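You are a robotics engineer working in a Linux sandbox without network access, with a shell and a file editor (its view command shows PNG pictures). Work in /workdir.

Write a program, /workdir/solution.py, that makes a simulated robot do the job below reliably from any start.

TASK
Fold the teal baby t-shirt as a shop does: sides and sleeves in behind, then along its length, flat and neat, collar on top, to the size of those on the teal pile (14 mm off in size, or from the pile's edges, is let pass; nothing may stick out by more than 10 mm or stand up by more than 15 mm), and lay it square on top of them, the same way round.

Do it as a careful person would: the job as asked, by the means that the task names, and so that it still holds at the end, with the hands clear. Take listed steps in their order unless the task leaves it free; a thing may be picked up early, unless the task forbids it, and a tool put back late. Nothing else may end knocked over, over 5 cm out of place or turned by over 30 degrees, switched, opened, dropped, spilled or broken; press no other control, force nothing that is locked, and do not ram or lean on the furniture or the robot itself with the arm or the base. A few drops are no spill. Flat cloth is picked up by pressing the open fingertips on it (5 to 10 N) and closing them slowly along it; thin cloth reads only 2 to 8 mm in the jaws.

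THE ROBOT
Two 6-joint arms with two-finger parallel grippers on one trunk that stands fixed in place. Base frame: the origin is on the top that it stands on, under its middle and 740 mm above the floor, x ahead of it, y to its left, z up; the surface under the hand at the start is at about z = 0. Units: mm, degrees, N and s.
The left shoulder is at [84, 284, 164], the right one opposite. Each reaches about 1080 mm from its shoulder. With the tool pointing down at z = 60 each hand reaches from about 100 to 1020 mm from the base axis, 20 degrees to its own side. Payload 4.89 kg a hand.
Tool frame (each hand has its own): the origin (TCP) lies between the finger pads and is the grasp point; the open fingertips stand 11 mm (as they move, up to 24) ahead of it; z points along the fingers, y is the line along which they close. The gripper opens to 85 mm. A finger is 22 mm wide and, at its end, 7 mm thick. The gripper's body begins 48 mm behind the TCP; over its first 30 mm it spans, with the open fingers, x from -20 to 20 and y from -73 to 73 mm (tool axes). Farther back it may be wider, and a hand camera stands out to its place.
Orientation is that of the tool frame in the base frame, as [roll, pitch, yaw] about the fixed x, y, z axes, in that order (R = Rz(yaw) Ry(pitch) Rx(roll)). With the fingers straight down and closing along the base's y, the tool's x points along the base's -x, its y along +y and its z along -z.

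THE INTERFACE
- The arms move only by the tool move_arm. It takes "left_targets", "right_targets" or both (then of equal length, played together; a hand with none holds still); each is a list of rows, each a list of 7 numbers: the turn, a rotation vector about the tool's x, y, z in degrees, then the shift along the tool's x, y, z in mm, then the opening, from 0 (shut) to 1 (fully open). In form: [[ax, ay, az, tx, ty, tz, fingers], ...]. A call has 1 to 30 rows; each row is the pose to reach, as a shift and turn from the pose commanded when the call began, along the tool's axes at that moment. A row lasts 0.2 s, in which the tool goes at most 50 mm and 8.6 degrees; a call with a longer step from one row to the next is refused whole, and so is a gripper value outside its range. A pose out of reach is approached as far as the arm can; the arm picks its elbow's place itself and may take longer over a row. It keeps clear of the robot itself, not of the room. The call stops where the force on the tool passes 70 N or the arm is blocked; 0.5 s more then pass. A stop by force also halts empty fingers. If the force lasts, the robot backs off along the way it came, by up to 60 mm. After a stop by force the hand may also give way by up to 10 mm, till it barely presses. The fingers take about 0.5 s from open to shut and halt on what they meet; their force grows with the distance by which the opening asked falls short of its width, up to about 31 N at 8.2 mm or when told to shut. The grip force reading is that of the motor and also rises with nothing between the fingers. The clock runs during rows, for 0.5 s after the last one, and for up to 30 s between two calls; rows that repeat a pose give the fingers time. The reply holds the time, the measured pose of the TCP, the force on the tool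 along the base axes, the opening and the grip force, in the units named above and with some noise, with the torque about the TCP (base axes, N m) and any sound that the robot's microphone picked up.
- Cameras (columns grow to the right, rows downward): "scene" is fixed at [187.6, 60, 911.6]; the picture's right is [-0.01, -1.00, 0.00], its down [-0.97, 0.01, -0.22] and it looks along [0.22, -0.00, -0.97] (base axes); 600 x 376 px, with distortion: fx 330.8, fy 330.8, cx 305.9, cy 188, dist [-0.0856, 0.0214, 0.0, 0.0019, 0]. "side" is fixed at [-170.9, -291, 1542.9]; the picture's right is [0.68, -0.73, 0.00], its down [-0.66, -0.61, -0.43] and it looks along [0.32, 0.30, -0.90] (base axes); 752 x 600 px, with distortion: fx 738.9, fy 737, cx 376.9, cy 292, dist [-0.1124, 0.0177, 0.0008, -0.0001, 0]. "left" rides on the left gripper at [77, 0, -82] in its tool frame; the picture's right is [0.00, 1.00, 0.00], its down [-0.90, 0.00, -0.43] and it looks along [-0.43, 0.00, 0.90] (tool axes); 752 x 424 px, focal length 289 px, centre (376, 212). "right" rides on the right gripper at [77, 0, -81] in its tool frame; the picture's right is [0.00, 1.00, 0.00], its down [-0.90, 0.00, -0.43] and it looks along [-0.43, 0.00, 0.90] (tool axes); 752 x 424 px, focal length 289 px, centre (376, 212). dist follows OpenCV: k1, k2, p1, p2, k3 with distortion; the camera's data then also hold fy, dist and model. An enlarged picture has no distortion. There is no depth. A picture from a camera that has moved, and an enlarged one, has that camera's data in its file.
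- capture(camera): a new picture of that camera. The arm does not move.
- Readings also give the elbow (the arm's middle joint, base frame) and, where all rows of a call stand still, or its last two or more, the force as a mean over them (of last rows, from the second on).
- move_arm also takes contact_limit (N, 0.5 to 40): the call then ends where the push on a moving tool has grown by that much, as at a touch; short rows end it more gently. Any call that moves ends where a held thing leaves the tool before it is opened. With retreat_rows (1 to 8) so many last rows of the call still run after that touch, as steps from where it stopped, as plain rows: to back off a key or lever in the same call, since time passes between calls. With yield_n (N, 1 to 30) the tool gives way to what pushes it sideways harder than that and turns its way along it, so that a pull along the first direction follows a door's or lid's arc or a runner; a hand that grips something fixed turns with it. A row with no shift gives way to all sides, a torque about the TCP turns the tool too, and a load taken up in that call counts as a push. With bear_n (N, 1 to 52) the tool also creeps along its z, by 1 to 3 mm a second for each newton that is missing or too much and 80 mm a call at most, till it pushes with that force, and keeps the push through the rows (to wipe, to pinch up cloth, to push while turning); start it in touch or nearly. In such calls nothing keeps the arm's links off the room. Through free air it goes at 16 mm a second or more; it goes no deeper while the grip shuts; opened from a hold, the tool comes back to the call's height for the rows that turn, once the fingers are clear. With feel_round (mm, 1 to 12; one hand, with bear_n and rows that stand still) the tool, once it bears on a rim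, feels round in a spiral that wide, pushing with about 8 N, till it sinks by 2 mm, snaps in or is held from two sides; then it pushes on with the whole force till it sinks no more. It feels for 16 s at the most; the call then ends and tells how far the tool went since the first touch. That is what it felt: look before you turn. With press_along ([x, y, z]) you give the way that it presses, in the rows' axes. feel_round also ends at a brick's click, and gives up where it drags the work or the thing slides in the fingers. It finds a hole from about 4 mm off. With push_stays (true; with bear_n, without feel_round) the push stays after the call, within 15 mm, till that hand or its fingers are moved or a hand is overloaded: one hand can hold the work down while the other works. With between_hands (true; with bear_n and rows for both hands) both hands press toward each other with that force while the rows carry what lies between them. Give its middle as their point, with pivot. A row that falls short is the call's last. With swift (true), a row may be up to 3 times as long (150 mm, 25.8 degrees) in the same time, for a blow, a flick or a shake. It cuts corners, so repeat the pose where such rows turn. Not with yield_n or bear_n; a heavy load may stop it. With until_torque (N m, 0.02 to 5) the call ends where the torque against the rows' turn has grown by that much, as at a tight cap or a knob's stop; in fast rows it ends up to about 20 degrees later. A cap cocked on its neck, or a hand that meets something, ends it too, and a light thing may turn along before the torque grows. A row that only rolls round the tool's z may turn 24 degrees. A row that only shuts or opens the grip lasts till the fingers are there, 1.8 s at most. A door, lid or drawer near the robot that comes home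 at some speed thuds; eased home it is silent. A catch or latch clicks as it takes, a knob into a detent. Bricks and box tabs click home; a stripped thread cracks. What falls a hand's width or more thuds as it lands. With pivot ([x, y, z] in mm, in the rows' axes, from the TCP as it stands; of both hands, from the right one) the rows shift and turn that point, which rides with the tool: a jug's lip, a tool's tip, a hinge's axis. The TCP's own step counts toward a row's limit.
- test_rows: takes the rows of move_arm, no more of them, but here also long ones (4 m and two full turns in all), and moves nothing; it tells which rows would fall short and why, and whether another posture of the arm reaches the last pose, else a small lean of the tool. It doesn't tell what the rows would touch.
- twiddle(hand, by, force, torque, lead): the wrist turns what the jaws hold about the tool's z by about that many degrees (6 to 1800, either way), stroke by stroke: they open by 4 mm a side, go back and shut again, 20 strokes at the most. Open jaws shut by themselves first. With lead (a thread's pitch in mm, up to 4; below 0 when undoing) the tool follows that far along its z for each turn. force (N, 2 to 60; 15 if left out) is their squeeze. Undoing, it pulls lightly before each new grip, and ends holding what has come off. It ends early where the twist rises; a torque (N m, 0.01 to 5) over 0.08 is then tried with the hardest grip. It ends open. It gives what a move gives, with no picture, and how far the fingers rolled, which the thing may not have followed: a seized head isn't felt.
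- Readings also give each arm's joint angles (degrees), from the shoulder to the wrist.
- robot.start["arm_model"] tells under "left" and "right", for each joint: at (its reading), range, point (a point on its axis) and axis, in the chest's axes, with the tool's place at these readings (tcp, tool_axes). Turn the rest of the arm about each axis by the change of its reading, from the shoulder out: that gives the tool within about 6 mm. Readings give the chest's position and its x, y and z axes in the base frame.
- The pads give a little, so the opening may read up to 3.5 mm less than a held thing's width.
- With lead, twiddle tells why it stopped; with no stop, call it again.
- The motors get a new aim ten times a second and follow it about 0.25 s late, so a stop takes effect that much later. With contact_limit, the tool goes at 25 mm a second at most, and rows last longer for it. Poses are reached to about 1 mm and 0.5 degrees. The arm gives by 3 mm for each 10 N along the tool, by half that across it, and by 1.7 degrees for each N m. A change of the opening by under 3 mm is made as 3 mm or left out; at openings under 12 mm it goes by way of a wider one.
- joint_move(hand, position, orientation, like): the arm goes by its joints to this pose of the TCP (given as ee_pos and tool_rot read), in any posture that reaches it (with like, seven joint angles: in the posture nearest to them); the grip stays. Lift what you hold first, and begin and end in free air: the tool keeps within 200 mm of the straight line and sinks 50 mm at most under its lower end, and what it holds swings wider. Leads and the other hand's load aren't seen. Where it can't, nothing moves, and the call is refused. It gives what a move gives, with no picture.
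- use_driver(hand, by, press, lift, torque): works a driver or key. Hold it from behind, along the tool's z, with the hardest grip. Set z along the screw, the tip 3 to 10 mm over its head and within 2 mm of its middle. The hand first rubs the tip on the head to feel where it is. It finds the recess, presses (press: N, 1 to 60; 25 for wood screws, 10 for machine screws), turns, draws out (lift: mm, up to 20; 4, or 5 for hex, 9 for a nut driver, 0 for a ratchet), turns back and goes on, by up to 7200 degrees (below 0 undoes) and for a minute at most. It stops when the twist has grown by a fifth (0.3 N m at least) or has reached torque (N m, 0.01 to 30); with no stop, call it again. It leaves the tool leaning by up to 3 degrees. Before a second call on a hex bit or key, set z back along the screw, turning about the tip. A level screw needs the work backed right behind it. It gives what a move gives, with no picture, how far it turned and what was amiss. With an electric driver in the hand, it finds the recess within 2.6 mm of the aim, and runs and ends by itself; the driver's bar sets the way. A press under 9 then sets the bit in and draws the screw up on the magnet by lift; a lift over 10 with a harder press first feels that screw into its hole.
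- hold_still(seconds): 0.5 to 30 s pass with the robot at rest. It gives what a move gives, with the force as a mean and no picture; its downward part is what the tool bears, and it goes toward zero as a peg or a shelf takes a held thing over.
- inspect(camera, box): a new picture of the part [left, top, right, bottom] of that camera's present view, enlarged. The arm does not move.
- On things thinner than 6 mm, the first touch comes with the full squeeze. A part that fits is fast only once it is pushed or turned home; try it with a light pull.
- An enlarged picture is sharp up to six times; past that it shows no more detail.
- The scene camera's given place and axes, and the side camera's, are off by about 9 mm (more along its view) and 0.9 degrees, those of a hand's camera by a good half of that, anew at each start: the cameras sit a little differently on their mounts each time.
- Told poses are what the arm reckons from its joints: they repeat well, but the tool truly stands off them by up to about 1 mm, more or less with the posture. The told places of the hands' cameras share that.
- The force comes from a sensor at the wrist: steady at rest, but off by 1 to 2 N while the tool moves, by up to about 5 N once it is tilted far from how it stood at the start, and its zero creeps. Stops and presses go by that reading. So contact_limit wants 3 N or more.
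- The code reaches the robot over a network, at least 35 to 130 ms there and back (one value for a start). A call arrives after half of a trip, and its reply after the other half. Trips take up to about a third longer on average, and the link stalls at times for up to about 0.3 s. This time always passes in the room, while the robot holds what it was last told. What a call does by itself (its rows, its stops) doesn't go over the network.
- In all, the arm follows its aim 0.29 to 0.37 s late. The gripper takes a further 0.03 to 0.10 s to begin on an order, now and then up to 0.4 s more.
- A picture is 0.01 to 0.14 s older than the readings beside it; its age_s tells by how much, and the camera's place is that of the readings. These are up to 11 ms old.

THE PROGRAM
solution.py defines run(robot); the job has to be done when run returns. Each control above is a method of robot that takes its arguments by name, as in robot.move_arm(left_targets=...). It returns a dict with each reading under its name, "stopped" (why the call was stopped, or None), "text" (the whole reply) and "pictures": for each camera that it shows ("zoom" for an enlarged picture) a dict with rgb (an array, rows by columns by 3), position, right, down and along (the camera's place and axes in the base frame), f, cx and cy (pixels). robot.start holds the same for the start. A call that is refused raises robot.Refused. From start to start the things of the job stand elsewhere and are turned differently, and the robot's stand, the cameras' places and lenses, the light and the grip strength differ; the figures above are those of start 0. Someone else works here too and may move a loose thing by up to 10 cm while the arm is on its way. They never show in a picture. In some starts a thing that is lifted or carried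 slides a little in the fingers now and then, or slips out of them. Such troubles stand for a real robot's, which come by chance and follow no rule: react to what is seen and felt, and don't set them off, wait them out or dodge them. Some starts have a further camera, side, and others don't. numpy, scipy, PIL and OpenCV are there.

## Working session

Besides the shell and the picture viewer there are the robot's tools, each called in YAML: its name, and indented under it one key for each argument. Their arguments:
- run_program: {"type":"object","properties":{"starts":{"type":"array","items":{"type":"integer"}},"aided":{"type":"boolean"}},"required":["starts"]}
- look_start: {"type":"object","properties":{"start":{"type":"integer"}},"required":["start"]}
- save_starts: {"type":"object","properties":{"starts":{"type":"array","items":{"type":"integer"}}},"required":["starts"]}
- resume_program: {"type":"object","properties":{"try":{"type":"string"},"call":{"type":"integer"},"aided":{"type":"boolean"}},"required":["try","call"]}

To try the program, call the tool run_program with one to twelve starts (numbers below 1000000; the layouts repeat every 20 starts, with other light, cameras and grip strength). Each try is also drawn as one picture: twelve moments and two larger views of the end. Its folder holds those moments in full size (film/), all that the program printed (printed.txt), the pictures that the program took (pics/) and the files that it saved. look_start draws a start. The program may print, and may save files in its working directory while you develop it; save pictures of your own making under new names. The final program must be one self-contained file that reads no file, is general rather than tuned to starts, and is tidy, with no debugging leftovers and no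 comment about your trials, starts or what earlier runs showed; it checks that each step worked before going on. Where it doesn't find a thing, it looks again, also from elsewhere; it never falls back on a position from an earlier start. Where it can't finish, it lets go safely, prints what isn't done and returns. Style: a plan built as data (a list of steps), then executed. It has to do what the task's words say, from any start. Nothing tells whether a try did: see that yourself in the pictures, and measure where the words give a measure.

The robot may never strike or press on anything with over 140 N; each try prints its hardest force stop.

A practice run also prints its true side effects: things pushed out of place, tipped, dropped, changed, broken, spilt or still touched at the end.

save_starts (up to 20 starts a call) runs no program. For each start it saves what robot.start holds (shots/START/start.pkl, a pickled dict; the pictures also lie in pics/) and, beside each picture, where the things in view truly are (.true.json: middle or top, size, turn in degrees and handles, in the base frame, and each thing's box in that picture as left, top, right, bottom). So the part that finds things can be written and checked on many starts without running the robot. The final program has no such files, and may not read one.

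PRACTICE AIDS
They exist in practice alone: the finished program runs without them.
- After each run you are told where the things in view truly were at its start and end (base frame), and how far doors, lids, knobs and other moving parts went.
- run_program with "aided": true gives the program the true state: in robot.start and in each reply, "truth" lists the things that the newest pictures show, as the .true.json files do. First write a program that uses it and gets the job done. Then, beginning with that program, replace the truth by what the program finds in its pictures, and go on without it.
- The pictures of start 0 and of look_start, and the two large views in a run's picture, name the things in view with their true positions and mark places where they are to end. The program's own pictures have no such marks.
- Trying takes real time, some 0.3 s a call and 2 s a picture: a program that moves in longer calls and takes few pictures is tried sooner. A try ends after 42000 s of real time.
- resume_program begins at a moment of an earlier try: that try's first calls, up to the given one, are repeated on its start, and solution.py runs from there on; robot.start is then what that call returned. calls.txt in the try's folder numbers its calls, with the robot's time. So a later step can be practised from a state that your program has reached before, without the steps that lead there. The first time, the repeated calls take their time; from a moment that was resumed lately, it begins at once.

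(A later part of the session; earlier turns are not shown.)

View /workdir/view/a.png

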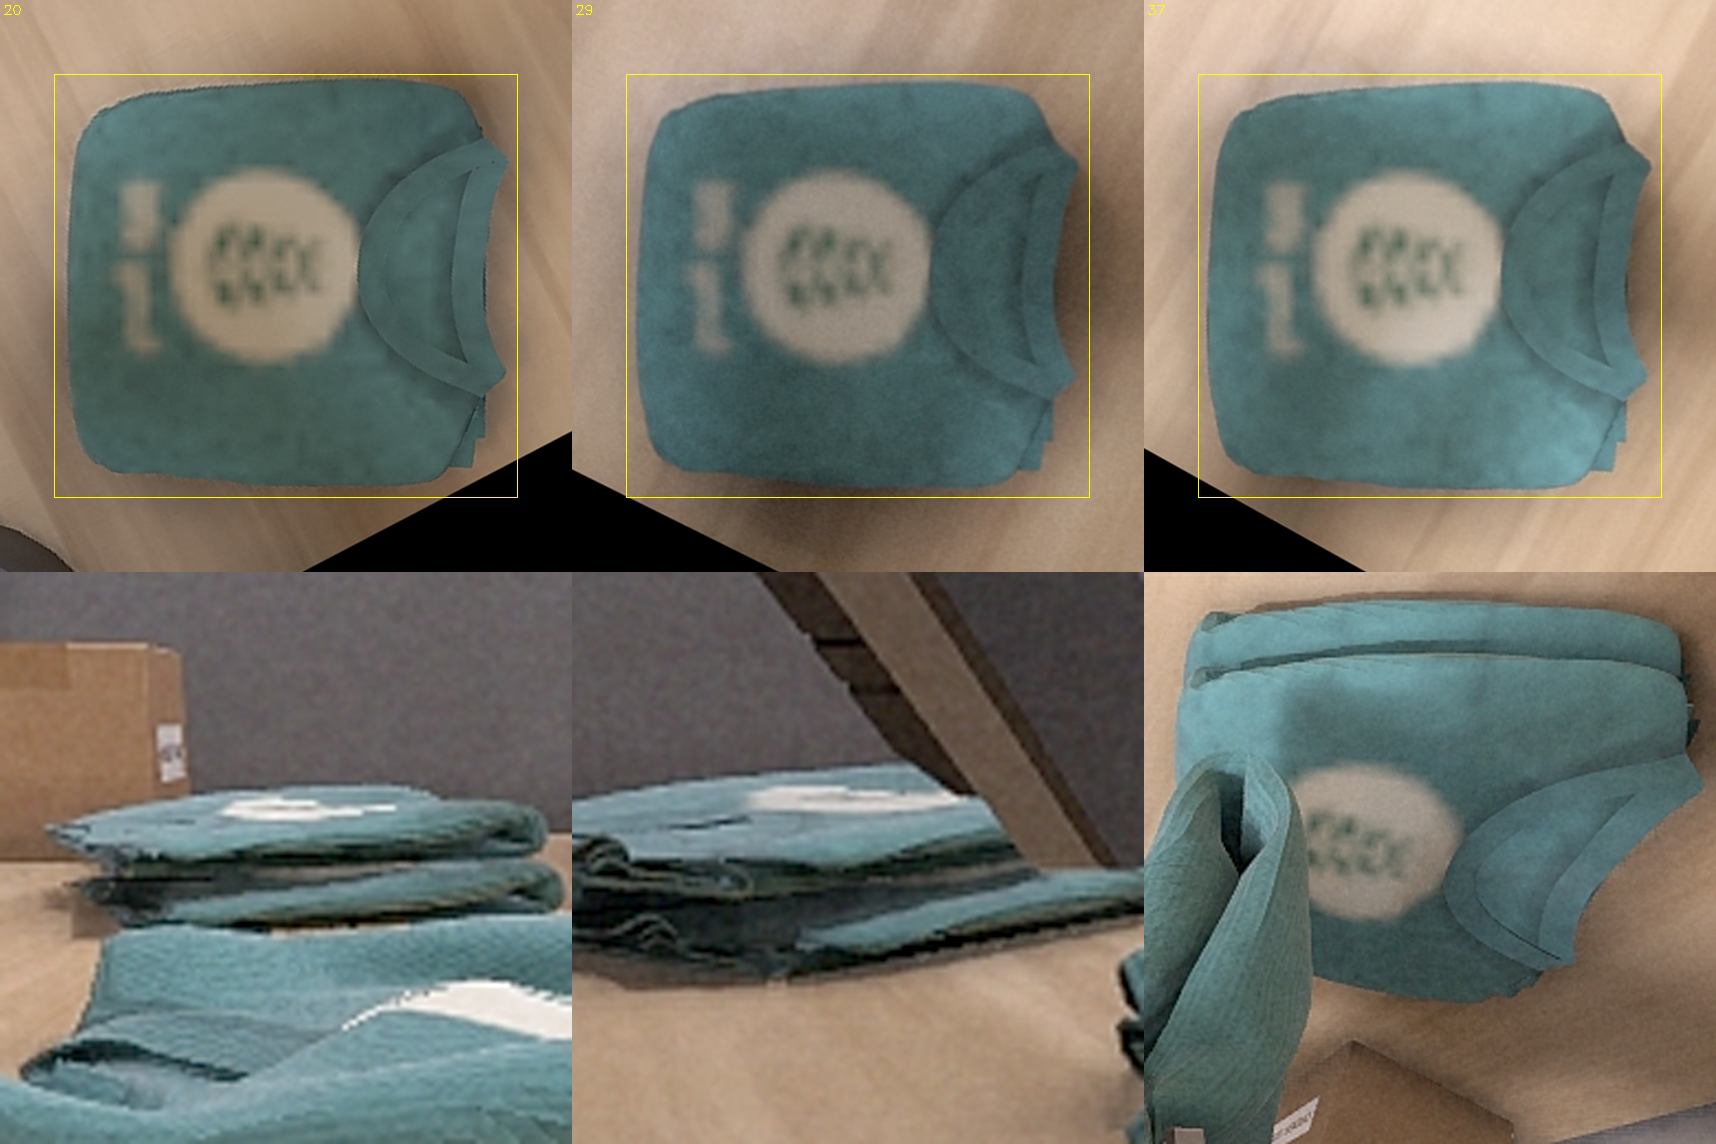

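```bash
cd /workdir; ls; ls src dev; wc -l src/*; cat src/a_head.py src/b_model.py
```

```text
dev
pics
runs
shots
solution.py
src
start0
view
dev:
build.py
c1.py
c2.py
c3.py
c4.py
crops.py
debug.py
dry.py
dry4.py
dry5.py
e1.py
e2.py
e3.py
e4.py
e5.py
fake.py
fk2.py
g1.py
g2.py
g3.py
g4.py
g5.py
keys.py
kin.py
lib0.py
load.py
logs.py
mont.py
piles.py
s6.py
s7.py
s8.py
search1.py
search2.py
search3.py
search4.py
search5.py
sheet.py
t1.py
t2.py
t3.py
t4.py
tab.py
table.py
tpl.pkl
v10.py
v8.py
vis.py

src:
a_head.py
b_model.py
c_vision.py
d_rig.py
e_job.py
f_plan.py
  121 src/a_head.py
   16 src/b_model.py
  233 src/c_vision.py
  138 src/d_rig.py
  338 src/e_job.py
   38 src/f_plan.py
  884 total
"""Fold the teal baby t-shirt with two hands and lay it on the teal pile.

Lengths are in mm and angles in degrees. On a shirt, u runs toward the collar and v to its left.
"""
from collections import namedtuple

import cv2
import numpy as np
from scipy.ndimage import uniform_filter1d
from scipy.optimize import least_squares
from scipy.spatial import cKDTree
from scipy.spatial.transform import Rotation

HANDS = ('left', 'right')
SIDE = {'left': 1, 'right': -1}


class Trouble(Exception):
    """A step cannot be finished."""


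class Slipped(Trouble):
    """The cloth has left a hand."""


# ---------------------------------------------------------------- plane geometry

def toward(heading):
    return np.array([np.cos(np.radians(heading)), np.sin(np.radians(heading))])


def heading_of(vector):
    return float(np.degrees(np.arctan2(vector[1], vector[0])))


def wrap(angle):
    return (angle + 180) % 360 - 180


def distance(a, b):
    return float(np.linalg.norm(np.subtract(a, b)))


class Frame:
    """A place and a heading on the table."""

    def __init__(self, origin, heading):
        self.origin, self.heading = np.array(origin, float), float(heading)
        self.axes = np.array([toward(heading), toward(heading + 90)])

    def __call__(self, u, v):
        return self.world((u, v))

    def world(self, points):
        return self.origin + np.asarray(points, float) @ self.axes

    def local(self, points):
        return (np.asarray(points, float) - self.origin) @ self.axes.T

    def moved(self, u, v=0, turn=0):
        return Frame(self(u, v), self.heading + turn)

    def near(self, other, shift, turn):
        return distance(self.origin, other.origin) <= shift and abs(wrap(self.heading - other.heading)) <= turn


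class Border:
    """Points on the border of teal cloth, each with its outward normal."""

    def __init__(self, points, normals):
        self.points, self.normals = np.reshape(points, (-1, 2)), np.reshape(normals, (-1, 2))

    def __len__(self):
        return len(self.points)

    def __getitem__(self, chosen):
        return Border(self.points[chosen], self.normals[chosen])

    def __add__(self, other):
        return Border(np.vstack([self.points, other.points]), np.vstack([self.normals, other.normals]))

    @classmethod
    def of(cls, polygon):
        """The border of an anticlockwise polygon."""
        points, normals = [], []
        for a, b in zip(polygon, np.roll(polygon, -1, axis=0)):
            count = max(1, round(distance(a, b)))
            points.append(a + np.outer((np.arange(count) + 0.5) / count, b - a))
            normals.append(np.tile(toward(heading_of(b - a) - 90), (count, 1)))
        return cls(np.vstack(points), np.vstack(normals))

    def seen_from(self, frame):
        return Border(frame.local(self.points), self.normals @ frame.axes.T)

    def placed_in(self, frame):
        return Border(frame.world(self.points), self.normals @ frame.axes)

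    def around(self, point, radius):
        return self[np.linalg.norm(self.points - point, axis=1) < radius]

    def within(self, u_range, v_range):
        low, high = np.sort([u_range, v_range]).T
        return self[np.all((self.points > low) & (self.points < high), axis=1)]

    def facing(self, heading, closeness=0.75):
        return self[self.normals @ toward(heading) > closeness]

    def matches(self, other):
        """For each point of the other border, the distance and index of the nearest one facing the same way."""
        own, theirs = (np.hstack([b.points, 12 * b.normals]) for b in (self, other))
        index = cKDTree(own).query(theirs)[1]
        gaps = np.linalg.norm(other.points - self.points[index], axis=1)
        return np.where(np.sum(other.normals * self.normals[index], axis=1) > 0.6, gaps, np.inf), index


def symmetric(left_half):
    """The anticlockwise polygon whose left half is given from the hem to the collar."""
    half = np.array(left_half, float)
    return np.vstack([half[:-1] * [1, -1], half[:0:-1]])


# ---------------------------------------------------------------- the garment

SHIRT = symmetric([(0, 0), (0, 114), (-1.3, 129), (1, 134.6), (187, 134.7), (204.5, 137), (189.5, 173.5),
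                   (195, 179.5), (211, 188), (260, 218), (270.5, 209.2), (289.4, 177.3), (314.4, 127.6), (341.5, 65),
                   (348, 54), (355.5, 45), (350, 36.5), (345.5, 25), (343, 13), (342.2, 0)])
SHIRT_BORDER = Border.of(SHIRT)
SHIRT_LENGTH = 355
CUFF_SLOPE, SEAM_SLOPE = 29, 23
CLOTH_TOP = 1.5
TEAL = np.array([0.67, 1, 0.98])
DISC_RADIUS = 36
TABLE_MIDDLE, TABLE_REACH = np.array([380, 0]), 550
GRAIN = 5
MOUNTING_SPREAD = [3, 3, 5, 0.3, 0.3, 0.3]
```

```bash
cd /workdir; cat src/c_vision.py
```

```text
# ---------------------------------------------------------------- seeing

def is_teal(rgb):
    r, g, b = np.moveaxis(rgb, -1, 0)
    return (g - r > 0.08 * (g + r + 10)) & (b < 1.2 * g) & (b > 0.75 * g)


def is_warm(rgb):
    """The wood of the table and the cream of the print."""
    r, g, b = np.moveaxis(rgb, -1, 0)
    return (g - r < 0.04 * (g + r)) & (b < 0.95 * r) & (r > 35)


def balanced(rgb):
    """The picture without its colour cast, judged by the teal in it."""
    teal = rgb[is_teal(rgb)]
    if len(teal) < 1500:
        return rgb
    return rgb * np.clip(TEAL / np.median(teal / teal[:, 1:2], axis=0), 0.87, 1.15).astype(np.float32)


class View:
    """One picture, with the place of its camera."""

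    def __init__(self, picture):
        self.rgb = balanced(cv2.GaussianBlur(np.asarray(picture['rgb'], np.float32), (0, 0), 0.9))
        self.told = (np.array(picture['position'], float),
                     np.array([picture[axis] for axis in ('right', 'down', 'along')], float))
        self.place, self.axes = self.told
        self.lens = np.array([[picture['f'], 0, picture['cx']],
                              [0, picture.get('fy', picture['f']), picture['cy']], [0, 0, 1]], float)
        self.dist = np.array(picture.get('dist') if picture.get('dist') is not None else [0] * 5, float)
        self.rays = None

    def correct(self, error):
        """Allow for how the camera sits on its mount: a shift and a turn along its own axes."""
        place, axes = self.told
        self.place = place + error[:3] @ axes
        self.axes = Rotation.from_rotvec(error[3:], degrees=True).as_matrix() @ axes

    def pixels(self, points):
        x, y, depth = np.moveaxis((points - self.place) @ self.axes.T, -1, 0)
        x, y = x / np.maximum(depth, 1), y / np.maximum(depth, 1)
        k1, k2, p1, p2, k3 = self.dist
        r2 = np.minimum(x * x + y * y, 2.0)
        gain = 1 + r2 * (k1 + r2 * (k2 + r2 * k3))
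        bent = np.stack([x * gain + 2 * p1 * x * y + p2 * (r2 + 2 * x * x),
                         y * gain + 2 * p2 * x * y + p1 * (r2 + 2 * y * y)], axis=-1)
        return bent * np.diag(self.lens)[:2] + self.lens[:2, 2]

    def colours(self, pixels):
        return cv2.remap(self.rgb, pixels.astype(np.float32), None, cv2.INTER_LINEAR)

    def hide(self, corners):
        """Blank out the body with these corners."""
        hull = cv2.convexHull(np.clip(self.pixels(corners), -5000, 5000).astype(np.int32))
        cv2.fillConvexPoly(self.rgb, hull, (0, 0, 0))

    def colours_at(self, points, z):
        return self.colours(self.pixels(np.dstack([points, np.full(points.shape[:2], z)])))

    def from_above(self, middle, reach, z, grain):
        """The colours on the level z in a square about the middle, indexed by y and x."""
        ticks = np.arange(-reach, reach + grain / 2, grain)
        return self.colours_at(middle + np.stack(np.meshgrid(ticks, ticks), axis=-1), z)

    def trace(self):
        """The rays to where teal meets wood or print, each with a second ray just outside the teal."""
        mask = cv2.morphologyEx(is_teal(self.rgb).astype(np.uint8), cv2.MORPH_OPEN, np.ones((3, 3), np.uint8))
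        contours = [c[:, 0] for c in cv2.findContours(mask, cv2.RETR_LIST, cv2.CHAIN_APPROX_NONE)[0] if len(c) > 60]
        if not contours:
            return np.zeros((0, 2, 3))
        spots = np.vstack(contours)[:30000]
        smooth = cv2.GaussianBlur(mask.astype(np.float32), (0, 0), 2.5)
        out = -np.stack([slope[spots[:, 1], spots[:, 0]] for slope in np.gradient(smooth)[::-1]], axis=1)
        out /= np.linalg.norm(out, axis=1, keepdims=True) + 1e-9
        steps = np.linspace(-3, 4, 15)
        across = self.colours(spots[:, None] + steps[:, None] * out[:, None])
        good = is_teal(across[:, 0]) & is_warm(across[:, -1]) & (across[:, -1, 0] > across[:, 0, 0])
        if not good.any():
            return np.zeros((0, 2, 3))
        green = (across[..., 1] - across[..., 0])[good]
        share = np.clip((green - green[:, -1:]) / (green[:, :1] - green[:, -1:]), 0, 1)
        edge = spots[good] + (steps[0] - 0.25 + 0.5 * share.sum(axis=1))[:, None] * out[good]
        along = out[good] @ [[0, 1], [-1, 0]]
        pairs = np.stack([edge, edge + along], axis=1).reshape(-1, 1, 2)
        flat = cv2.undistortPoints(pairs, self.lens, self.dist).reshape(-1, 2, 2)
        return np.dstack([flat, np.ones(flat.shape[:2])])

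    def border(self, z):
        """The border of all teal in the picture, taken to lie on the level z."""
        if self.rays is None:
            self.rays = self.trace()
        rays = self.rays @ self.axes
        points = self.place[:2] + rays[..., :2] * ((self.place[2] - z) / np.maximum(-rays[..., 2:], 0.05))
        normals = (points[:, 1] - points[:, 0]) @ [[0, 1], [-1, 0]]
        return Border(points[:, 0], normals / np.linalg.norm(normals, axis=1, keepdims=True))


def borders(views, z):
    return sum((view.border(z) for view in views), Border([], []))


def search(views, shapes, z, middle, reach):
    """The shape and the place near the middle that agree best with the pictures, and how well (1 at best).

    A shape is a square of cells on the level z: 1 for teal, -1 for wood or print and 0 for either.
    """
    half = len(shapes[0]) // 2
    span = GRAIN * (reach // GRAIN + half)
    layers = [view.from_above(middle, span, z, GRAIN) for view in views]
    evidence = np.clip(sum(is_teal(rgb).astype(np.float32) - is_warm(rgb) for rgb in layers), -1, 1)
    peaks = [cv2.minMaxLoc(cv2.matchTemplate(evidence, (shape / np.abs(shape).sum()).astype(np.float32), cv2.TM_CCORR))
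             for shape in shapes]
    best = int(np.argmax([peak[1] for peak in peaks]))
    return best, middle + (np.array(peaks[best][3]) + half) * GRAIN - span, peaks[best][1]


def find_flat_shirt(views):
    """The frame at the hem of the spread shirt, or None."""
    headings, half, shapes = range(-180, 180, 5), 60, []
    for heading in headings:
        cloth = np.zeros((2 * half + 1,) * 2, np.float32)
        corners = Frame((0, 0), heading).world(SHIRT - (SHIRT_LENGTH / 2, 0)) / GRAIN + half
        cv2.fillPoly(cloth, [np.round(corners).astype(np.int32)], 1)
        shapes.append(2 * cloth - cv2.dilate(cloth, np.ones((11, 11), np.uint8)))
    best, middle, score = search(views, shapes, 0, TABLE_MIDDLE, TABLE_REACH)
    if score < 0.6:
        return None
    return fit(SHIRT_BORDER, borders(views, CLOTH_TOP), Frame(middle, headings[best]).moved(-SHIRT_LENGTH / 2))[0]


def find_disc(views, z, middle, reach):
    """The rough place of a cream disc on teal, or None."""
    radii = np.hypot(*np.mgrid[-11:12, -11:12]) * GRAIN
    shape = 1.0 * ((radii > 40) & (radii < 55)) - 2.0 * ((radii > 15) & (radii < 29))
    _, place, score = search(views, [shape], z, middle, reach)
    return place if score > 0.55 else None


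def read_print(view, z, middle, reach):
    """The frame at the print's disc, heading for the collar, and the disc's radius; None if it is not in view."""
    centre = find_disc([view], z, middle, reach)
    if centre is None:
        return None
    radius, seen = DISC_RADIUS, view.border(z)
    for slack in (12, 6, 3):
        spokes = seen.points - centre
        lengths = np.linalg.norm(spokes, axis=1)
        rim = seen.points[(abs(lengths - radius) < slack) & (np.sum(spokes * seen.normals, axis=1) < -0.8 * lengths)]
        if len(rim) < 40:
            return None
        circle = np.linalg.lstsq(np.column_stack([2 * rim, np.ones(len(rim))]), np.sum(rim ** 2, axis=1), rcond=None)[0]
        centre, radius = circle[:2], np.sqrt(circle[2] + circle[:2] @ circle[:2])
    spokes = toward(np.arange(0, 360, 2)).T
    rgb = view.colours_at(centre + radius * np.linspace(1.3, 1.55, 8)[:, None, None] * spokes, z)
    redness = np.mean(rgb[..., 0] / (rgb[..., 1] + 1), axis=0)
    lettering = uniform_filter1d(np.minimum(redness, np.percentile(redness, 88)), 35, mode='wrap')
    weights = np.clip(lettering - (lettering.max() + np.median(lettering)) / 2, 0, None)
    return Frame(centre, heading_of(-weights @ spokes)), radius


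def fit(pattern, seen, frame, reaches=(24, 14, 8, 5, 4)):
    """The frame that lays the pattern on the border seen, and the length of the pattern that is borne out."""
    centre = pattern.points.mean(axis=0)
    for reach in reaches:
        local = seen.seen_from(frame)
        gaps, index = pattern.matches(local)
        if np.sum(gaps < reach) < 20:
            return frame, 0
        points, partners = local.points[gaps < reach], pattern[index[gaps < reach]]
        misses = np.sum((points - partners.points) * partners.normals, axis=1)
        levers = np.sum((partners.points - centre) @ [[0, 1], [-1, 0]] * partners.normals, axis=1)
        slopes = np.column_stack([partners.normals, np.radians(levers)])
        weighted = slopes.T / (1 + (3 * misses / reach) ** 2)
        u, v, turn = np.linalg.solve(weighted @ slopes + np.eye(3), weighted @ misses)
        frame = frame.moved(*(centre + (u, v)), turn).moved(*-centre)
    return frame, int(np.sum(seen.seen_from(frame).matches(pattern)[0] < reaches[-1]))


def mounting_errors(views, shirt):
    """How each hand's camera sits on its mount, and the flat shirt's frame, such that all views of it agree."""
    def placed(values):
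        for hand, error in zip(HANDS, values[3:].reshape(2, 6)):
            for view in views[hand]:
                view.correct(error)
        return borders(views['left'] + views['right'], CLOTH_TOP).seen_from(shirt.moved(*values[:3]))

    def misses(values, chosen, partners, weights):
        offsets = np.sum((placed(values).points[chosen] - partners.points) * partners.normals, axis=1)
        return np.concatenate([weights * offsets, values[3:] / np.tile(MOUNTING_SPREAD, 2)])

    values = np.zeros(15)
    for reach in (20, 8, 4, 3):
        gaps, index = SHIRT_BORDER.matches(placed(values))
        chosen = gaps < reach
        pairs = chosen, SHIRT_BORDER[index[chosen]], 0.15 / np.hypot(1, 3 * gaps[chosen] / reach)
        values = least_squares(misses, values, x_scale='jac', max_nfev=5, args=pairs).x
    placed(values)
    return dict(zip(HANDS, values[3:].reshape(2, 6))), shirt.moved(*values[:3])


Piece = namedtuple('Piece', 'frame length width')


def straight(points):
    """The offset and slope of the line that gives the points' second coordinate, ignoring stray ones."""
    line = np.array([0, np.median(points[:, 1])])
    for slack in (8, 4, 2):
        line = np.polyfit(*points.T, 1, w=1 / np.hypot(1, (points[:, 1] - np.polyval(line, points[:, 0])) / slack))
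    return line[1], np.degrees(np.arctan(line[0]))


def measure(seen, guess):
    """The oblong with straight sides and a straight rear end that lies near the guess, or None."""
    frame, length, width = guess
    for slack in (40, 20, 14):
        local = seen.seen_from(frame)
        sides = [local.facing(90 * s).within((-0.33 * length, 0.33 * length), s * width / 2 + np.array([-slack, slack]))
                 for s in (1, -1)]
        rear = local.facing(180).within((-length / 2 - slack, -length / 2 + slack / 2), (-0.33 * width, 0.33 * width))
        front = local.facing(0, 0.3).within((length / 2 - slack, length / 2 + slack), (-0.4 * width, 0.4 * width))
        if min(map(len, (*sides, rear, front))) < 15:
            return None
        (left, left_turn), (right, right_turn) = (straight(side.points) for side in sides)
        back = np.median(rear.points[:, 0])
        tips = np.mean([np.max(front.points[:, 0], where=front.points[:, 1] * s > 0, initial=length / 2 - slack)
                        for s in (1, -1)])
        frame = frame.moved((back + tips) / 2, (left + right) / 2, (left_turn + right_turn) / 2)
        length, width = tips - back, left - right
    return Piece(frame, length, width)
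```

```bash
cd /workdir; cat src/d_rig.py src/f_plan.py
```

```text
# ---------------------------------------------------------------- the arms

CAMERA_ON_TOOL = np.array([77, 0, -82])
OPEN = 85


def pose(spot, z, phi, opening, lean=(0, 0)):
    """A hand's pose: the place midway between its fingertips, its turn about the vertical (at 0 the fingers
    close along y), how far its fingertips swing out toward x and y, and its opening."""
    return np.array([*spot, z, phi, *lean, opening], float)


def finger_reach(opening):
    return np.interp(opening, [0, 20, 34, 50, 70, 85], [24, 23.4, 22.3, 20, 15.5, 11])


def tool_of(aim):
    """The TCP and the tool's orientation for a pose."""
    phi, lean_x, lean_y, opening = aim[3:]
    turn = Rotation.from_rotvec([lean_y, -lean_x, 0], degrees=True) * Rotation.from_euler(
        'xz', [180, phi + 180], degrees=True)
    return aim[:3] - turn.apply([0, 0, finger_reach(opening)]), turn


def eye(spot, z, phi):
    """The pose that holds the hand's camera over the spot, with the fingers out of its view of it."""
    aim = pose(spot, z, phi, OPEN, -12.5 * toward(phi))
    aim[:3] += tool_of(aim)[1].apply([0, 0, finger_reach(OPEN)] - CAMERA_ON_TOOL)
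    return aim


def at_height(aim, z):
    return np.array([*aim[:2], z, *aim[3:]])


class Rig:
    """The robot's two hands and its cameras."""

    def __init__(self, robot):
        self.robot, self.state = robot, robot.start
        self.aims = {hand: pose((0, 0), 0, 0, min(self.gap(hand), OPEN)) for hand in HANDS}
        self.camera_errors = {hand: np.zeros(6) for hand in HANDS}
        chest, axes = (np.array(robot.start[key]) for key in ('chest position', 'chest axes'))
        self.bases = {hand: (chest + robot.start['arm_model'][hand]['point'][0] @ axes)[:2] for hand in HANDS}

    def gap(self, hand):
        return self.state[hand + '_grip_width']

    def push(self, hand):
        return self.state[hand + '_wrist_force'][2]

    def tool(self, hand):
        return (np.array(self.state[hand + '_ee_pos'], float),
                Rotation.from_euler('xyz', self.state[hand + '_tool_rot'], degrees=True))

    def pose(self, hand):
        """Where the hand stands now."""
        tcp, turn = self.tool(hand)
        last, pointing = self.aims[hand], turn.apply([0, 0, 1])
        lean = np.degrees(np.arccos(min(-pointing[2], 1))) * toward(heading_of(pointing))
        upright = Rotation.from_rotvec([-lean[1], lean[0], 0], degrees=True) * turn
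        phi = last[3] + wrap(heading_of(upright.apply([-1, 0, 0])) - last[3])
        tips = tcp + pointing * finger_reach(last[6])
        return pose(tips[:2], tips[2], phi, last[6], lean)

    def rows(self, paths, step):
        """The hands' paths, played together and cut into rows that are short enough."""
        rows = [{hand: self.pose(hand) for hand in paths}]
        for i in range(max(map(len, paths.values()))):
            start, goal = rows[-1], {hand: path[min(i, len(path) - 1)] for hand, path in paths.items()}
            count = 1
            for hand in paths:
                (a, turn_a), (b, turn_b) = tool_of(start[hand]), tool_of(goal[hand])
                turn = max(np.degrees((turn_a.inv() * turn_b).magnitude()),
                           np.linalg.norm((goal[hand] - start[hand])[3:6]))
                count = max(count, int(np.ceil(distance(a, b) / step)), int(np.ceil(turn / 8.2)))
            rows += [{hand: start[hand] + (goal[hand] - start[hand]) * k / count for hand in paths}
                     for k in range(1, count + 1)]
        return rows[1:]

    def move(self, paths, step=46, **options):
        """Take each hand through its list of poses."""
        rows = self.rows(paths, step)
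        for part in np.array_split(rows, int(np.ceil(len(rows) / 30))):
            self.state = self.robot.move_arm(
                **{hand + '_targets': self.targets(hand, [row[hand] for row in part]) for hand in paths}, **options)
            self.aims.update(part[-1])
            if self.state['stopped']:
                self.aims.update({hand: self.pose(hand) for hand in paths})
                if 'left the tool' not in self.state['stopped'] or any(self.gap(hand) < 20 for hand in paths):
                    raise Trouble(self.state['stopped'])
                return self.move({hand: path[-1:] for hand, path in paths.items()}, step, **options)
        for hand in paths:
            if distance(self.pose(hand)[:2], self.aims[hand][:2]) > 12:
                raise Trouble(f'the {hand} hand cannot reach its place')

    def targets(self, hand, aims):
        """The poses as turns and shifts from where the tool stands."""
        tcp, turn = self.tool(hand)
        return [[*(turn.inv() * goal_turn).as_rotvec(degrees=True).tolist(), *turn.inv().apply(goal - tcp).tolist(),
                 float(np.clip(aim[6] / OPEN, 0, 1))] for aim, (goal, goal_turn) in zip(aims, map(tool_of, aims))]

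    def press(self, paths, force, step=46):
        """Bear on what lies under the first poses, then follow the others along it."""
        for _ in range(5):
            self.move({hand: [self.pose(hand)] * 4 for hand in paths}, bear_n=force)
            if all(self.push(hand) > force / 2 for hand in paths):
                break
        else:
            raise Trouble('the fingers find nothing to bear on')
        sunk = {hand: self.pose(hand)[2] - path[0][2] for hand, path in paths.items()}
        self.move({hand: [at_height(aim, aim[2] + sunk[hand]) for aim in path] for hand, path in paths.items()},
                  step, bear_n=force)

    def travel(self, goals, z=55):
        """Go to the poses, keeping at least that high on the way."""
        paths = {}
        for hand, goal in goals.items():
            here = self.pose(hand)
            paths[hand] = [at_height(here, max(here[2], z)), at_height(goal, max(goal[2], z)), goal]
        self.move(paths)

    def look(self, camera):
        return self.view(camera, self.robot.capture(camera=camera)['pictures'][camera])

    def view(self, camera, picture):
        """The view of a picture taken where the hands stand now, without the camera's own fingers."""
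        view = View(picture)
        if camera in HANDS:
            view.correct(self.camera_errors[camera])
            tcp, turn = self.tool(camera)
            half, end = self.gap(camera) / 2, finger_reach(self.gap(camera)) + 1
            profile = [(half - 2, end), (half + 11, end), (half + 30, end - 44), (78, -60), (half - 2, -60)]
            for side in (1, -1):
                view.hide(tcp + turn.apply([(x, side * y, z) for x in (-13, 13) for y, z in profile]))
        return view


Step = namedtuple('Step', 'name act is_done arguments', defaults=[()])
PLAN = [
    Step('slide the shirt within reach of both hands', Job.place_shirt, Job.shirt_is_placed),
    Step('true the hand cameras', Job.true_cameras, Job.cameras_are_true),
    Step('fold the left side and sleeve in', Job.fold_side, Job.side_is_in, (1,)),
    Step('fold the right side and sleeve in', Job.fold_side, Job.side_is_in, (-1,)),
    Step('fold the shirt along its length', Job.halve, Job.is_halved),
    Step('turn it the same way round as the pile', Job.turn_round, Job.is_turned),
    Step('lay it square on the pile', Job.lay_on_pile, Job.is_on_pile),
    Step('take the hands clear', Job.clear_hands, Job.hands_are_clear),
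]
ATTEMPTS = 3


def carry_out(job, step):
    """Act until the step's check passes; gives None then, and otherwise what stood in the way."""
    reason = None
    for attempt in range(ATTEMPTS + 1):
        try:
            if step.is_done(job, *step.arguments):
                return None
            if attempt < ATTEMPTS:
                step.act(job, *step.arguments)
        except Trouble as trouble:
            reason = str(trouble)
            job.let_go()
    return reason or 'it does not come out right'


def run(robot):
    job = Job(robot)
    for index, step in enumerate(PLAN):
        reason = carry_out(job, step)
        if reason:
            job.let_go()
            print(f'Stopped: {reason}. Not done: ' + '; '.join(later.name for later in PLAN[index:]) + '.')
            return
    print('The shirt lies folded on the pile.')
```

```bash
cd /workdir; cat src/e_job.py
```

```text
# ---------------------------------------------------------------- handling cloth

WORK = Frame((178, 40), 6)
TURNED = Frame((335, 25), 0)
PARKED = {'left': pose((330, 300), 200, -45, OPEN), 'right': pose((260, -220), 200, 90, OPEN)}
FOLD_WIDTH, FOLD_LENGTH = 160, 175
SLACK = {'left': 6, 'right': -1.5}
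HEM_TO_FOLD = 173
SPREAD = 80
HELD = 1.0
DRAG = 6
SLIDE_FORCE, TURN_FORCE, PINCH_FORCE = 4, 4, 7
PILE_LENGTH, PILE_WIDTH = 168, 153

# A pinch: how wide the fingers stand, how far they lean to bear on both cloth and table, and how thick the cloth is.
Pinch = namedtuple('Pinch', 'span lean thickness')
ONE_LAYER, SHOULDER, PACKAGE = Pinch(27, 3, 2), Pinch(30, 4, 7), Pinch(42, 11, 14)


class Grip(namedtuple('Grip', 'edge outward phi pinch')):
    """A hand's hold on an edge of the cloth: a point of the edge, the heading of its normal and the hand's turn."""

    @property
    def spot(self):
        """Where the inner finger stands; the outer one begins just off the edge."""
        return self.edge - (self.pinch.span - 2) * toward(self.outward)

    def jaws(self, opening, clearance, lean=None, out=0):
        """The pose with the inner finger that far out from its spot and the lowest fingertip that high."""
        lean = self.pinch.lean if lean is None else lean
        cos, sin = toward(lean)
        return pose(self.spot + (out + cos * opening / 2) * toward(self.outward),
                    clearance + (opening / 2 + 7) * sin, self.phi, opening, -lean * toward(self.outward))

    def carried(self, frame, to):
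        """The same hold after the cloth has gone from one frame to another."""
        turn = wrap(to.heading - frame.heading)
        return Grip(to.world(frame.local(self.edge)), self.outward + turn, self.phi + turn, self.pinch)

    def mirrored(self, line):
        """The same hold after a fold over the u axis of the line's frame."""
        u, v = line.local(self.edge)
        swing = wrap(2 * (line.heading + 90 - self.outward))
        return Grip(line(u, -v), self.outward + swing + 180, self.phi + swing, self.pinch)


def grip_on(frame, u, v, outward, phi, pinch):
    return Grip(frame(u, v), frame.heading + outward, frame.heading + phi, pinch)


def take(rig, grips, cloth, level):
    """Pinch the edges, aiming each hand by its own camera at the cloth's border; gives the holds as taken."""
    grips, empty, base = dict(grips), list(grips), Frame((0, 0), 0)
    rig.travel({hand: grip.jaws(grip.pinch.span, 55) for hand, grip in grips.items()})
    expected = dict(grips)
    for attempt in range(3):
        for hand in empty:
            shift, support = fit(cloth.around(expected[hand].edge, 75), rig.look(hand).border(level), base)
            if support < 40:
                raise Trouble('the cloth is not where it was seen')
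            grip = expected[hand].carried(base, shift)
            grips[hand] = grip._replace(pinch=grip.pinch._replace(span=grip.pinch.span + 4 * attempt))
        spans = {hand: grips[hand].pinch.span for hand in empty}
        rig.move({hand: [grips[hand].jaws(span, 25), grips[hand].jaws(span, 2 + grips[hand].pinch.thickness / 3)]
                  for hand, span in spans.items()})
        closing = np.linspace(1, 0, int(min(spans.values()) / 3.3) + 1)
        rig.press({hand: [grips[hand].jaws(span * f, 0) for f in closing] for hand, span in spans.items()}, PINCH_FORCE)
        empty = [hand for hand in empty if rig.gap(hand) < HELD]
        if not empty:
            return grips
        rig.move({hand: [grips[hand].jaws(0, 6), grips[hand].jaws(spans[hand], 12), grips[hand].jaws(spans[hand], 55)]
                  for hand in empty})
    raise Trouble('the fingers do not catch the cloth')


def fold(rig, grips, lines, heights, leans, sweep):
    """Carry each held edge in an arc over its line, lay it down and draw the fingers off it."""
    arcs, exits = {}, {}
    rows = int(max(abs(lines[hand].local(grip.spot)[1]) for hand, grip in grips.items()) / 11) + 1
    for hand, grip in grips.items():
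        landed, height, lean = grip.mirrored(lines[hand]), heights[hand], leans[hand]
        start, end = grip.jaws(0, 2), landed.jaws(0, height, lean)
        arcs[hand] = []
        for f in np.linspace(0, 1, rows + 1)[1:]:
            aim = start + (end - start) * f
            aim[:2] = grip.spot + (landed.spot - grip.spot) * (1 - np.cos(np.pi * f)) / 2
            aim[2] += 0.4 * distance(grip.spot, landed.spot) * np.sin(np.pi * f)
            arcs[hand].append(aim)
        exits[hand] = [landed.jaws(opening, height + up, lean, out - opening * toward(lean)[0])
                       for opening, out, up in sweep]
    rig.move({hand: arc[:2] for hand, arc in arcs.items()})
    if any(rig.gap(hand) < HELD / 2 for hand in grips):
        rig.move({hand: [grip.jaws(0, 8)] for hand, grip in grips.items()})
        raise Slipped('the cloth did not come up with both hands')
    rig.move({hand: arc[2:] + exits[hand] for hand, arc in arcs.items()})


# ---------------------------------------------------------------- the job

class Job:
    """The steps of the job, each with a check that looks at the cloth and notes where it is."""

    def __init__(self, robot):
        self.rig = Rig(robot)
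        self.views = [self.rig.view(camera, picture) for camera, picture in robot.start['pictures'].items()]
        self.fixed_cameras = [camera for camera in robot.start['pictures'] if camera not in HANDS]
        self.shirt = self.strip = self.package = self.pile = self.pile_top = None
        self.calibrated, self.folds = False, {}
        self.pile_spot = find_disc(self.views, 40, TABLE_MIDDLE, TABLE_REACH)

    def look_from_above(self, spot, z, hand='left', phi=None):
        other = HANDS[hand == 'left']
        self.rig.travel({hand: eye(spot, z, -90 * SIDE[hand] if phi is None else phi), other: PARKED[other]})
        return self.rig.look(hand)

    def look_around(self):
        """Sets of views of the whole table, each from other places."""
        for x, y in ((330, 280), (400, 120)):
            self.rig.travel({hand: eye((x, SIDE[hand] * (y + 80)), 340, -90 * SIDE[hand]) for hand in HANDS})
            yield [self.rig.look(camera) for camera in (*HANDS, *self.fixed_cameras)]

    def find_shirt(self):
        self.shirt = find_flat_shirt(self.views) if self.views else None
        around = self.look_around()
        while self.shirt is None:
            self.shirt = find_flat_shirt(next(around, None) or self.fail('the spread shirt is not to be seen'))
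        self.views = None

    @staticmethod
    def fail(reason):
        raise Trouble(reason)

    def shirt_is_placed(self):
        self.find_shirt()
        return self.shirt.near(WORK, 15, 4)

    def place_shirt(self):
        """Slide the spread shirt under both hands to where both can reach all its corners."""
        start, rig = self.shirt, self.rig
        if abs(start.heading) > 60:
            raise Trouble('the shirt lies turned too far')
        u = next(u for u in range(180, 300, 10) if u == 290 or all(
            distance(start(u, 100 * SIDE[hand]), rig.bases[hand]) > 295 for hand in HANDS))

        def hands(frame, z, spread=0):
            return {hand: pose(frame(u, (100 + spread) * side), z, frame.heading - 90 * side, OPEN)
                    for hand, side in SIDE.items()}

        rig.travel(hands(start, 80))
        seen, support = fit(SHIRT_BORDER, borders([rig.look(hand) for hand in HANDS], CLOTH_TOP), start)
        if support < 200 or not seen.near(start, 30, 8):
            raise Trouble('the shirt is not where it was seen')
        start = seen
        low, there, up = hands(start, 5), hands(WORK, 5, 1.5), hands(WORK, 130, 1.5)
        rig.move({hand: [at_height(low[hand], 30), low[hand]] for hand in HANDS})
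        rig.press({hand: [low[hand], there[hand]] for hand in HANDS}, SLIDE_FORCE, step=14)
        rig.move({hand: [up[hand]] for hand in HANDS})
        self.views = [rig.look(hand) for hand in HANDS]

    def cameras_are_true(self):
        return self.calibrated

    def true_cameras(self):
        """Find how each hand's camera sits on its mount, from views of the shirt from opposite sides."""
        views = {hand: [self.look_from_above(self.shirt(u, 0), z, hand, phi * SIDE[hand])
                        for u, z, phi in ((230, 290, 90), (175, 200, 0), (130, 290, -90))] for hand in HANDS[::-1]}
        errors, shirt = mounting_errors(views, self.shirt)
        if any(fit(SHIRT_BORDER, view.border(CLOTH_TOP), shirt, (2,))[1] < 150 for hand in HANDS for view in views[hand]):
            raise Trouble('the views of the shirt do not agree')
        self.rig.camera_errors, self.shirt, self.calibrated = errors, shirt, True

    def side_is_in(self, side):
        """Whether that side is folded in; notes how the shirt lies and where the fold runs."""
        if side not in self.folds:
            return False
        seen = self.look_from_above(self.shirt(175, -15), 310).border(3)
        spread = SHIRT_BORDER.within((-10, 400), (65, -65 if -side in self.folds else -250))
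        shirt, support = fit(spread, seen, self.shirt)
        if support < 100:
            raise Trouble('the shirt is not where it was left')
        self.shirt, self.seen = shirt, seen
        local = seen.seen_from(shirt)
        edge = local.facing(90 * side).within((20, 320), (side * 50, side * 110))
        if len(edge) < 150 or len(local.within((-20, 350), (side * 105, side * 150))) > 10:
            return False
        self.folds[side] = abs(np.median(edge.points[:, 1]))
        return True

    def fold_side(self, side):
        """Fold a side in, with the left hand at the cuff and the right hand at the hem's corner."""
        shirt, half = self.shirt, FOLD_WIDTH / 2
        offset = half
        grips = {'left': grip_on(shirt, 257.5, side * 216, side * (90 + CUFF_SLOPE), side * CUFF_SLOPE, ONE_LAYER),
                 'right': grip_on(shirt, 10, side * 135, side * 90, 180, ONE_LAYER)}
        grips = take(self.rig, grips, SHIRT_BORDER.placed_in(shirt), CLOTH_TOP)
        heights = {'left': 13 if -side in self.folds else 7, 'right': 7}
        self.folds[side] = offset
        lines = {hand: shirt.moved(0, side * (offset + SLACK[hand])) for hand in HANDS}
        fold(self.rig, grips, lines, heights, {'left': 50, 'right': 50 if side > 0 else 30},
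             sweep=((10, 2, 1), (20, 8, 1), (24, 20, 2), (24, 34, 8), (24, 34, 40)))

    def is_halved(self):
        if self.strip is None:
            return False
        self.package = self.find_package(self.strip.frame.moved(-90, 0, 180))
        return self.package is not None

    def find_package(self, near):
        view = self.look_from_above(near.origin, 270)
        found = read_print(view, 20, near.origin, 100)
        self.seen = view.border(8)
        return found and measure(self.seen, Piece(found[0].moved(4), FOLD_LENGTH, FOLD_WIDTH))

    def halve(self):
        """Fold the collar end over onto the hem, with a hand at each shoulder."""
        strip = measure(self.seen, Piece(self.shirt.moved(SHIRT_LENGTH / 2), SHIRT_LENGTH, FOLD_WIDTH))
        if strip is None:
            raise Trouble('the shirt does not lie in a straight strip')
        self.strip, local, grips = strip, self.seen.seen_from(strip.frame), {}
        for hand, side in SIDE.items():
            flank = local.facing(90 * side).within((110, 165), (side * 50, side * 110))
            v = side * max(abs(np.median(flank.points[:, 1])) - 9, 68)
            seam = local.facing(side * SEAM_SLOPE, 0.6).within((130, 190), (v - 4, v + 4))
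            if len(flank) < 15 or len(seam) < 2:
                raise Trouble(f'the {hand} shoulder is not to be made out')
            grips[hand] = grip_on(strip.frame, np.median(seam.points[:, 0]), v, side * SEAM_SLOPE,
                                  side * (SEAM_SLOPE - 90), SHOULDER)
        grips = take(self.rig, grips, self.seen, 3)
        line = strip.frame.moved((HEM_TO_FOLD - SHIRT_LENGTH / 2), 0, 90)
        fold(self.rig, grips, dict.fromkeys(HANDS, line), dict.fromkeys(HANDS, 20), dict.fromkeys(HANDS, 0),
             sweep=((16, 12, 2), (26, 24, 2), (28, 40, 3), (28, 56, 4), (28, 50, 20), (28, 20, 32)))

    def is_turned(self):
        return abs(wrap(self.package.frame.heading - TURNED.heading)) < 20

    def turn_round(self):
        """Turn the folded shirt on the table under the right hand, so that its collar points the pile's way."""
        start = self.package.frame
        turn = (TURNED.heading - start.heading + 45) % 360 - 45
        low = pose(start.origin, 10, TURNED.heading + 90 - turn, SPREAD)
        there = pose(TURNED.origin, 10, TURNED.heading + 90 + 0.04 * turn, SPREAD)
        self.rig.travel({'left': PARKED['left'], 'right': at_height(low, 30)})
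        self.rig.move({'right': [low]}, 10)
        self.rig.press({'right': [low, there]}, TURN_FORCE)
        self.rig.move({'right': [pose(there[:2], 45, there[3], OPEN)]}, 15)
        self.package = self.find_package(TURNED)
        if self.package is None:
            raise Trouble('the folded shirt is not to be seen')

    def look_at_pile(self, spot):
        return self.look_from_above(self.within_reach(spot), 280, 'right')

    def within_reach(self, spot):
        """The nearest place to the spot over which the right hand's camera can stand."""
        base = self.rig.bases['right']
        return np.array([max(spot[0], base[0] + 220), max(spot[1], base[1] - 30)])

    def find_pile(self):
        """Note how the top of the pile lies and how high it is."""
        around, spot = self.look_around(), self.pile_spot
        for _ in range(5):
            if spot is None:
                spot = find_disc(next(around, None) or self.fail('the pile is not to be seen'), 40, TABLE_MIDDLE, TABLE_REACH)
                continue
            view = self.look_at_pile(spot)
            found = read_print(view, 40, spot, 150)
            if found and distance(self.within_reach(found[0].origin), view.place[:2]) < 50:
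                top = view.place[2] - (view.place[2] - 40) * DISC_RADIUS / found[1]
                disc = read_print(view, top, found[0].origin, 30)[0]
                piece = measure(view.border(top - 10), Piece(disc.moved(8, -7), PILE_LENGTH, PILE_WIDTH))
                if piece:
                    self.pile, self.pile_top, self.pile_spot = piece.frame, top, piece.frame.origin
                    return
            spot = found[0].origin if found else None
        raise Trouble('the pile is not to be seen')

    def is_on_pile(self):
        if self.pile is None:
            return False
        view = self.look_at_pile(self.pile.origin)
        self.result = (read_print(view, self.pile_top + 20, self.pile.origin, 60),
                       measure(view.border(self.pile_top + 6), Piece(self.pile, FOLD_LENGTH, FOLD_WIDTH)))
        return True

    def lay_on_pile(self):
        """Lift the folded shirt by its two shoulders, carry it hanging and lay it down on the pile, fold first."""
        self.find_pile()
        rig, (frame, length, width) = self.rig, self.package
        local, grips = self.seen.seen_from(frame), {}
        for hand, side in SIDE.items():
            v = side * (width / 2 - 15)
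            end = local.facing(0, 0.5).within((length / 2 - 35, length / 2 + 15), (side * 35, side * 95))
            if len(end) < 3:
                raise Trouble(f'the {hand} corner of the folded shirt is not to be made out')
            grips[hand] = grip_on(frame, np.median(end.points[np.argsort(abs(end.points[:, 1] - v))[:12], 0]), v, 0, -90 * side, PACKAGE)
        grips = take(rig, grips, self.seen, 8)
        spots = {hand: frame.local(grip.spot) for hand, grip in grips.items()}
        hang = np.mean([spot[0] for spot in spots.values()]) + length / 2

        def through(stations, step):
            """Stations: over which frame, how far ahead of the fold's place, how high, the lean and the opening."""
            rig.move({hand: [pose(over.world(spots[hand] + (along - hang + opening / 2, 0)), z, over.heading - 90 * side,
                                  opening, -(np.array(lean) + (0, 5 * side)) @ over.axes)
                             for over, along, z, lean, opening in stations] for hand, side in SIDE.items()}, step)

        pile, top, wide = self.pile, self.pile_top, PACKAGE.span + 6
        high, back, down = top + hang + 40, np.array([38, 32]), np.array([8, 10])
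        through([(frame, hang - 10, 45, (0, 0), 0), (frame, hang - 45, 110, (0, 0), 0),
                 (frame, hang - 65, high, (8, 0), 0)], 30)
        through([(pile, 70, high, (25, 28), 0)], 25)
        self.over_pile()
        through([(pile, -DRAG, high - 20, back, 0)]
                + [(pile, hang * np.sin(tilt) - DRAG, top + (hang - 3) * np.cos(tilt), back + (down - back) * f, 0)
                   for tilt, f in zip(np.radians([0, 20, 40, 55, 68]), (0, 0.1, 0.4, 0.65, 0.85))]
                + [(pile, hang, top + 14, down, 0)], 20)
        through([(pile, hang, top + 14 + opening / 14, down, opening) for opening in np.linspace(0, wide, 7)[1:]]
                + [(pile, hang, top + 75, down, wide)], 30)

    def over_pile(self):
        pass

    def hands_are_clear(self):
        return all(self.rig.pose(hand)[2] > 150 and self.rig.gap(hand) > 20 for hand in HANDS)

    def clear_hands(self):
        self.rig.travel(PARKED)

    def let_go(self):
        """Open both hands where they are and lift them clear."""
        here = {hand: self.rig.pose(hand) for hand in HANDS}
        paths = {hand: [pose(aim[:2], aim[2] + 6, aim[3], max(aim[6], 30), aim[4:6]),
                        pose(aim[:2], max(aim[2], 110), aim[3], max(aim[6], 30))] for hand, aim in here.items()}
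        try:
            self.rig.move(paths)
        except Trouble as trouble:
            print(f'The hands did not come clear: {trouble}')
```

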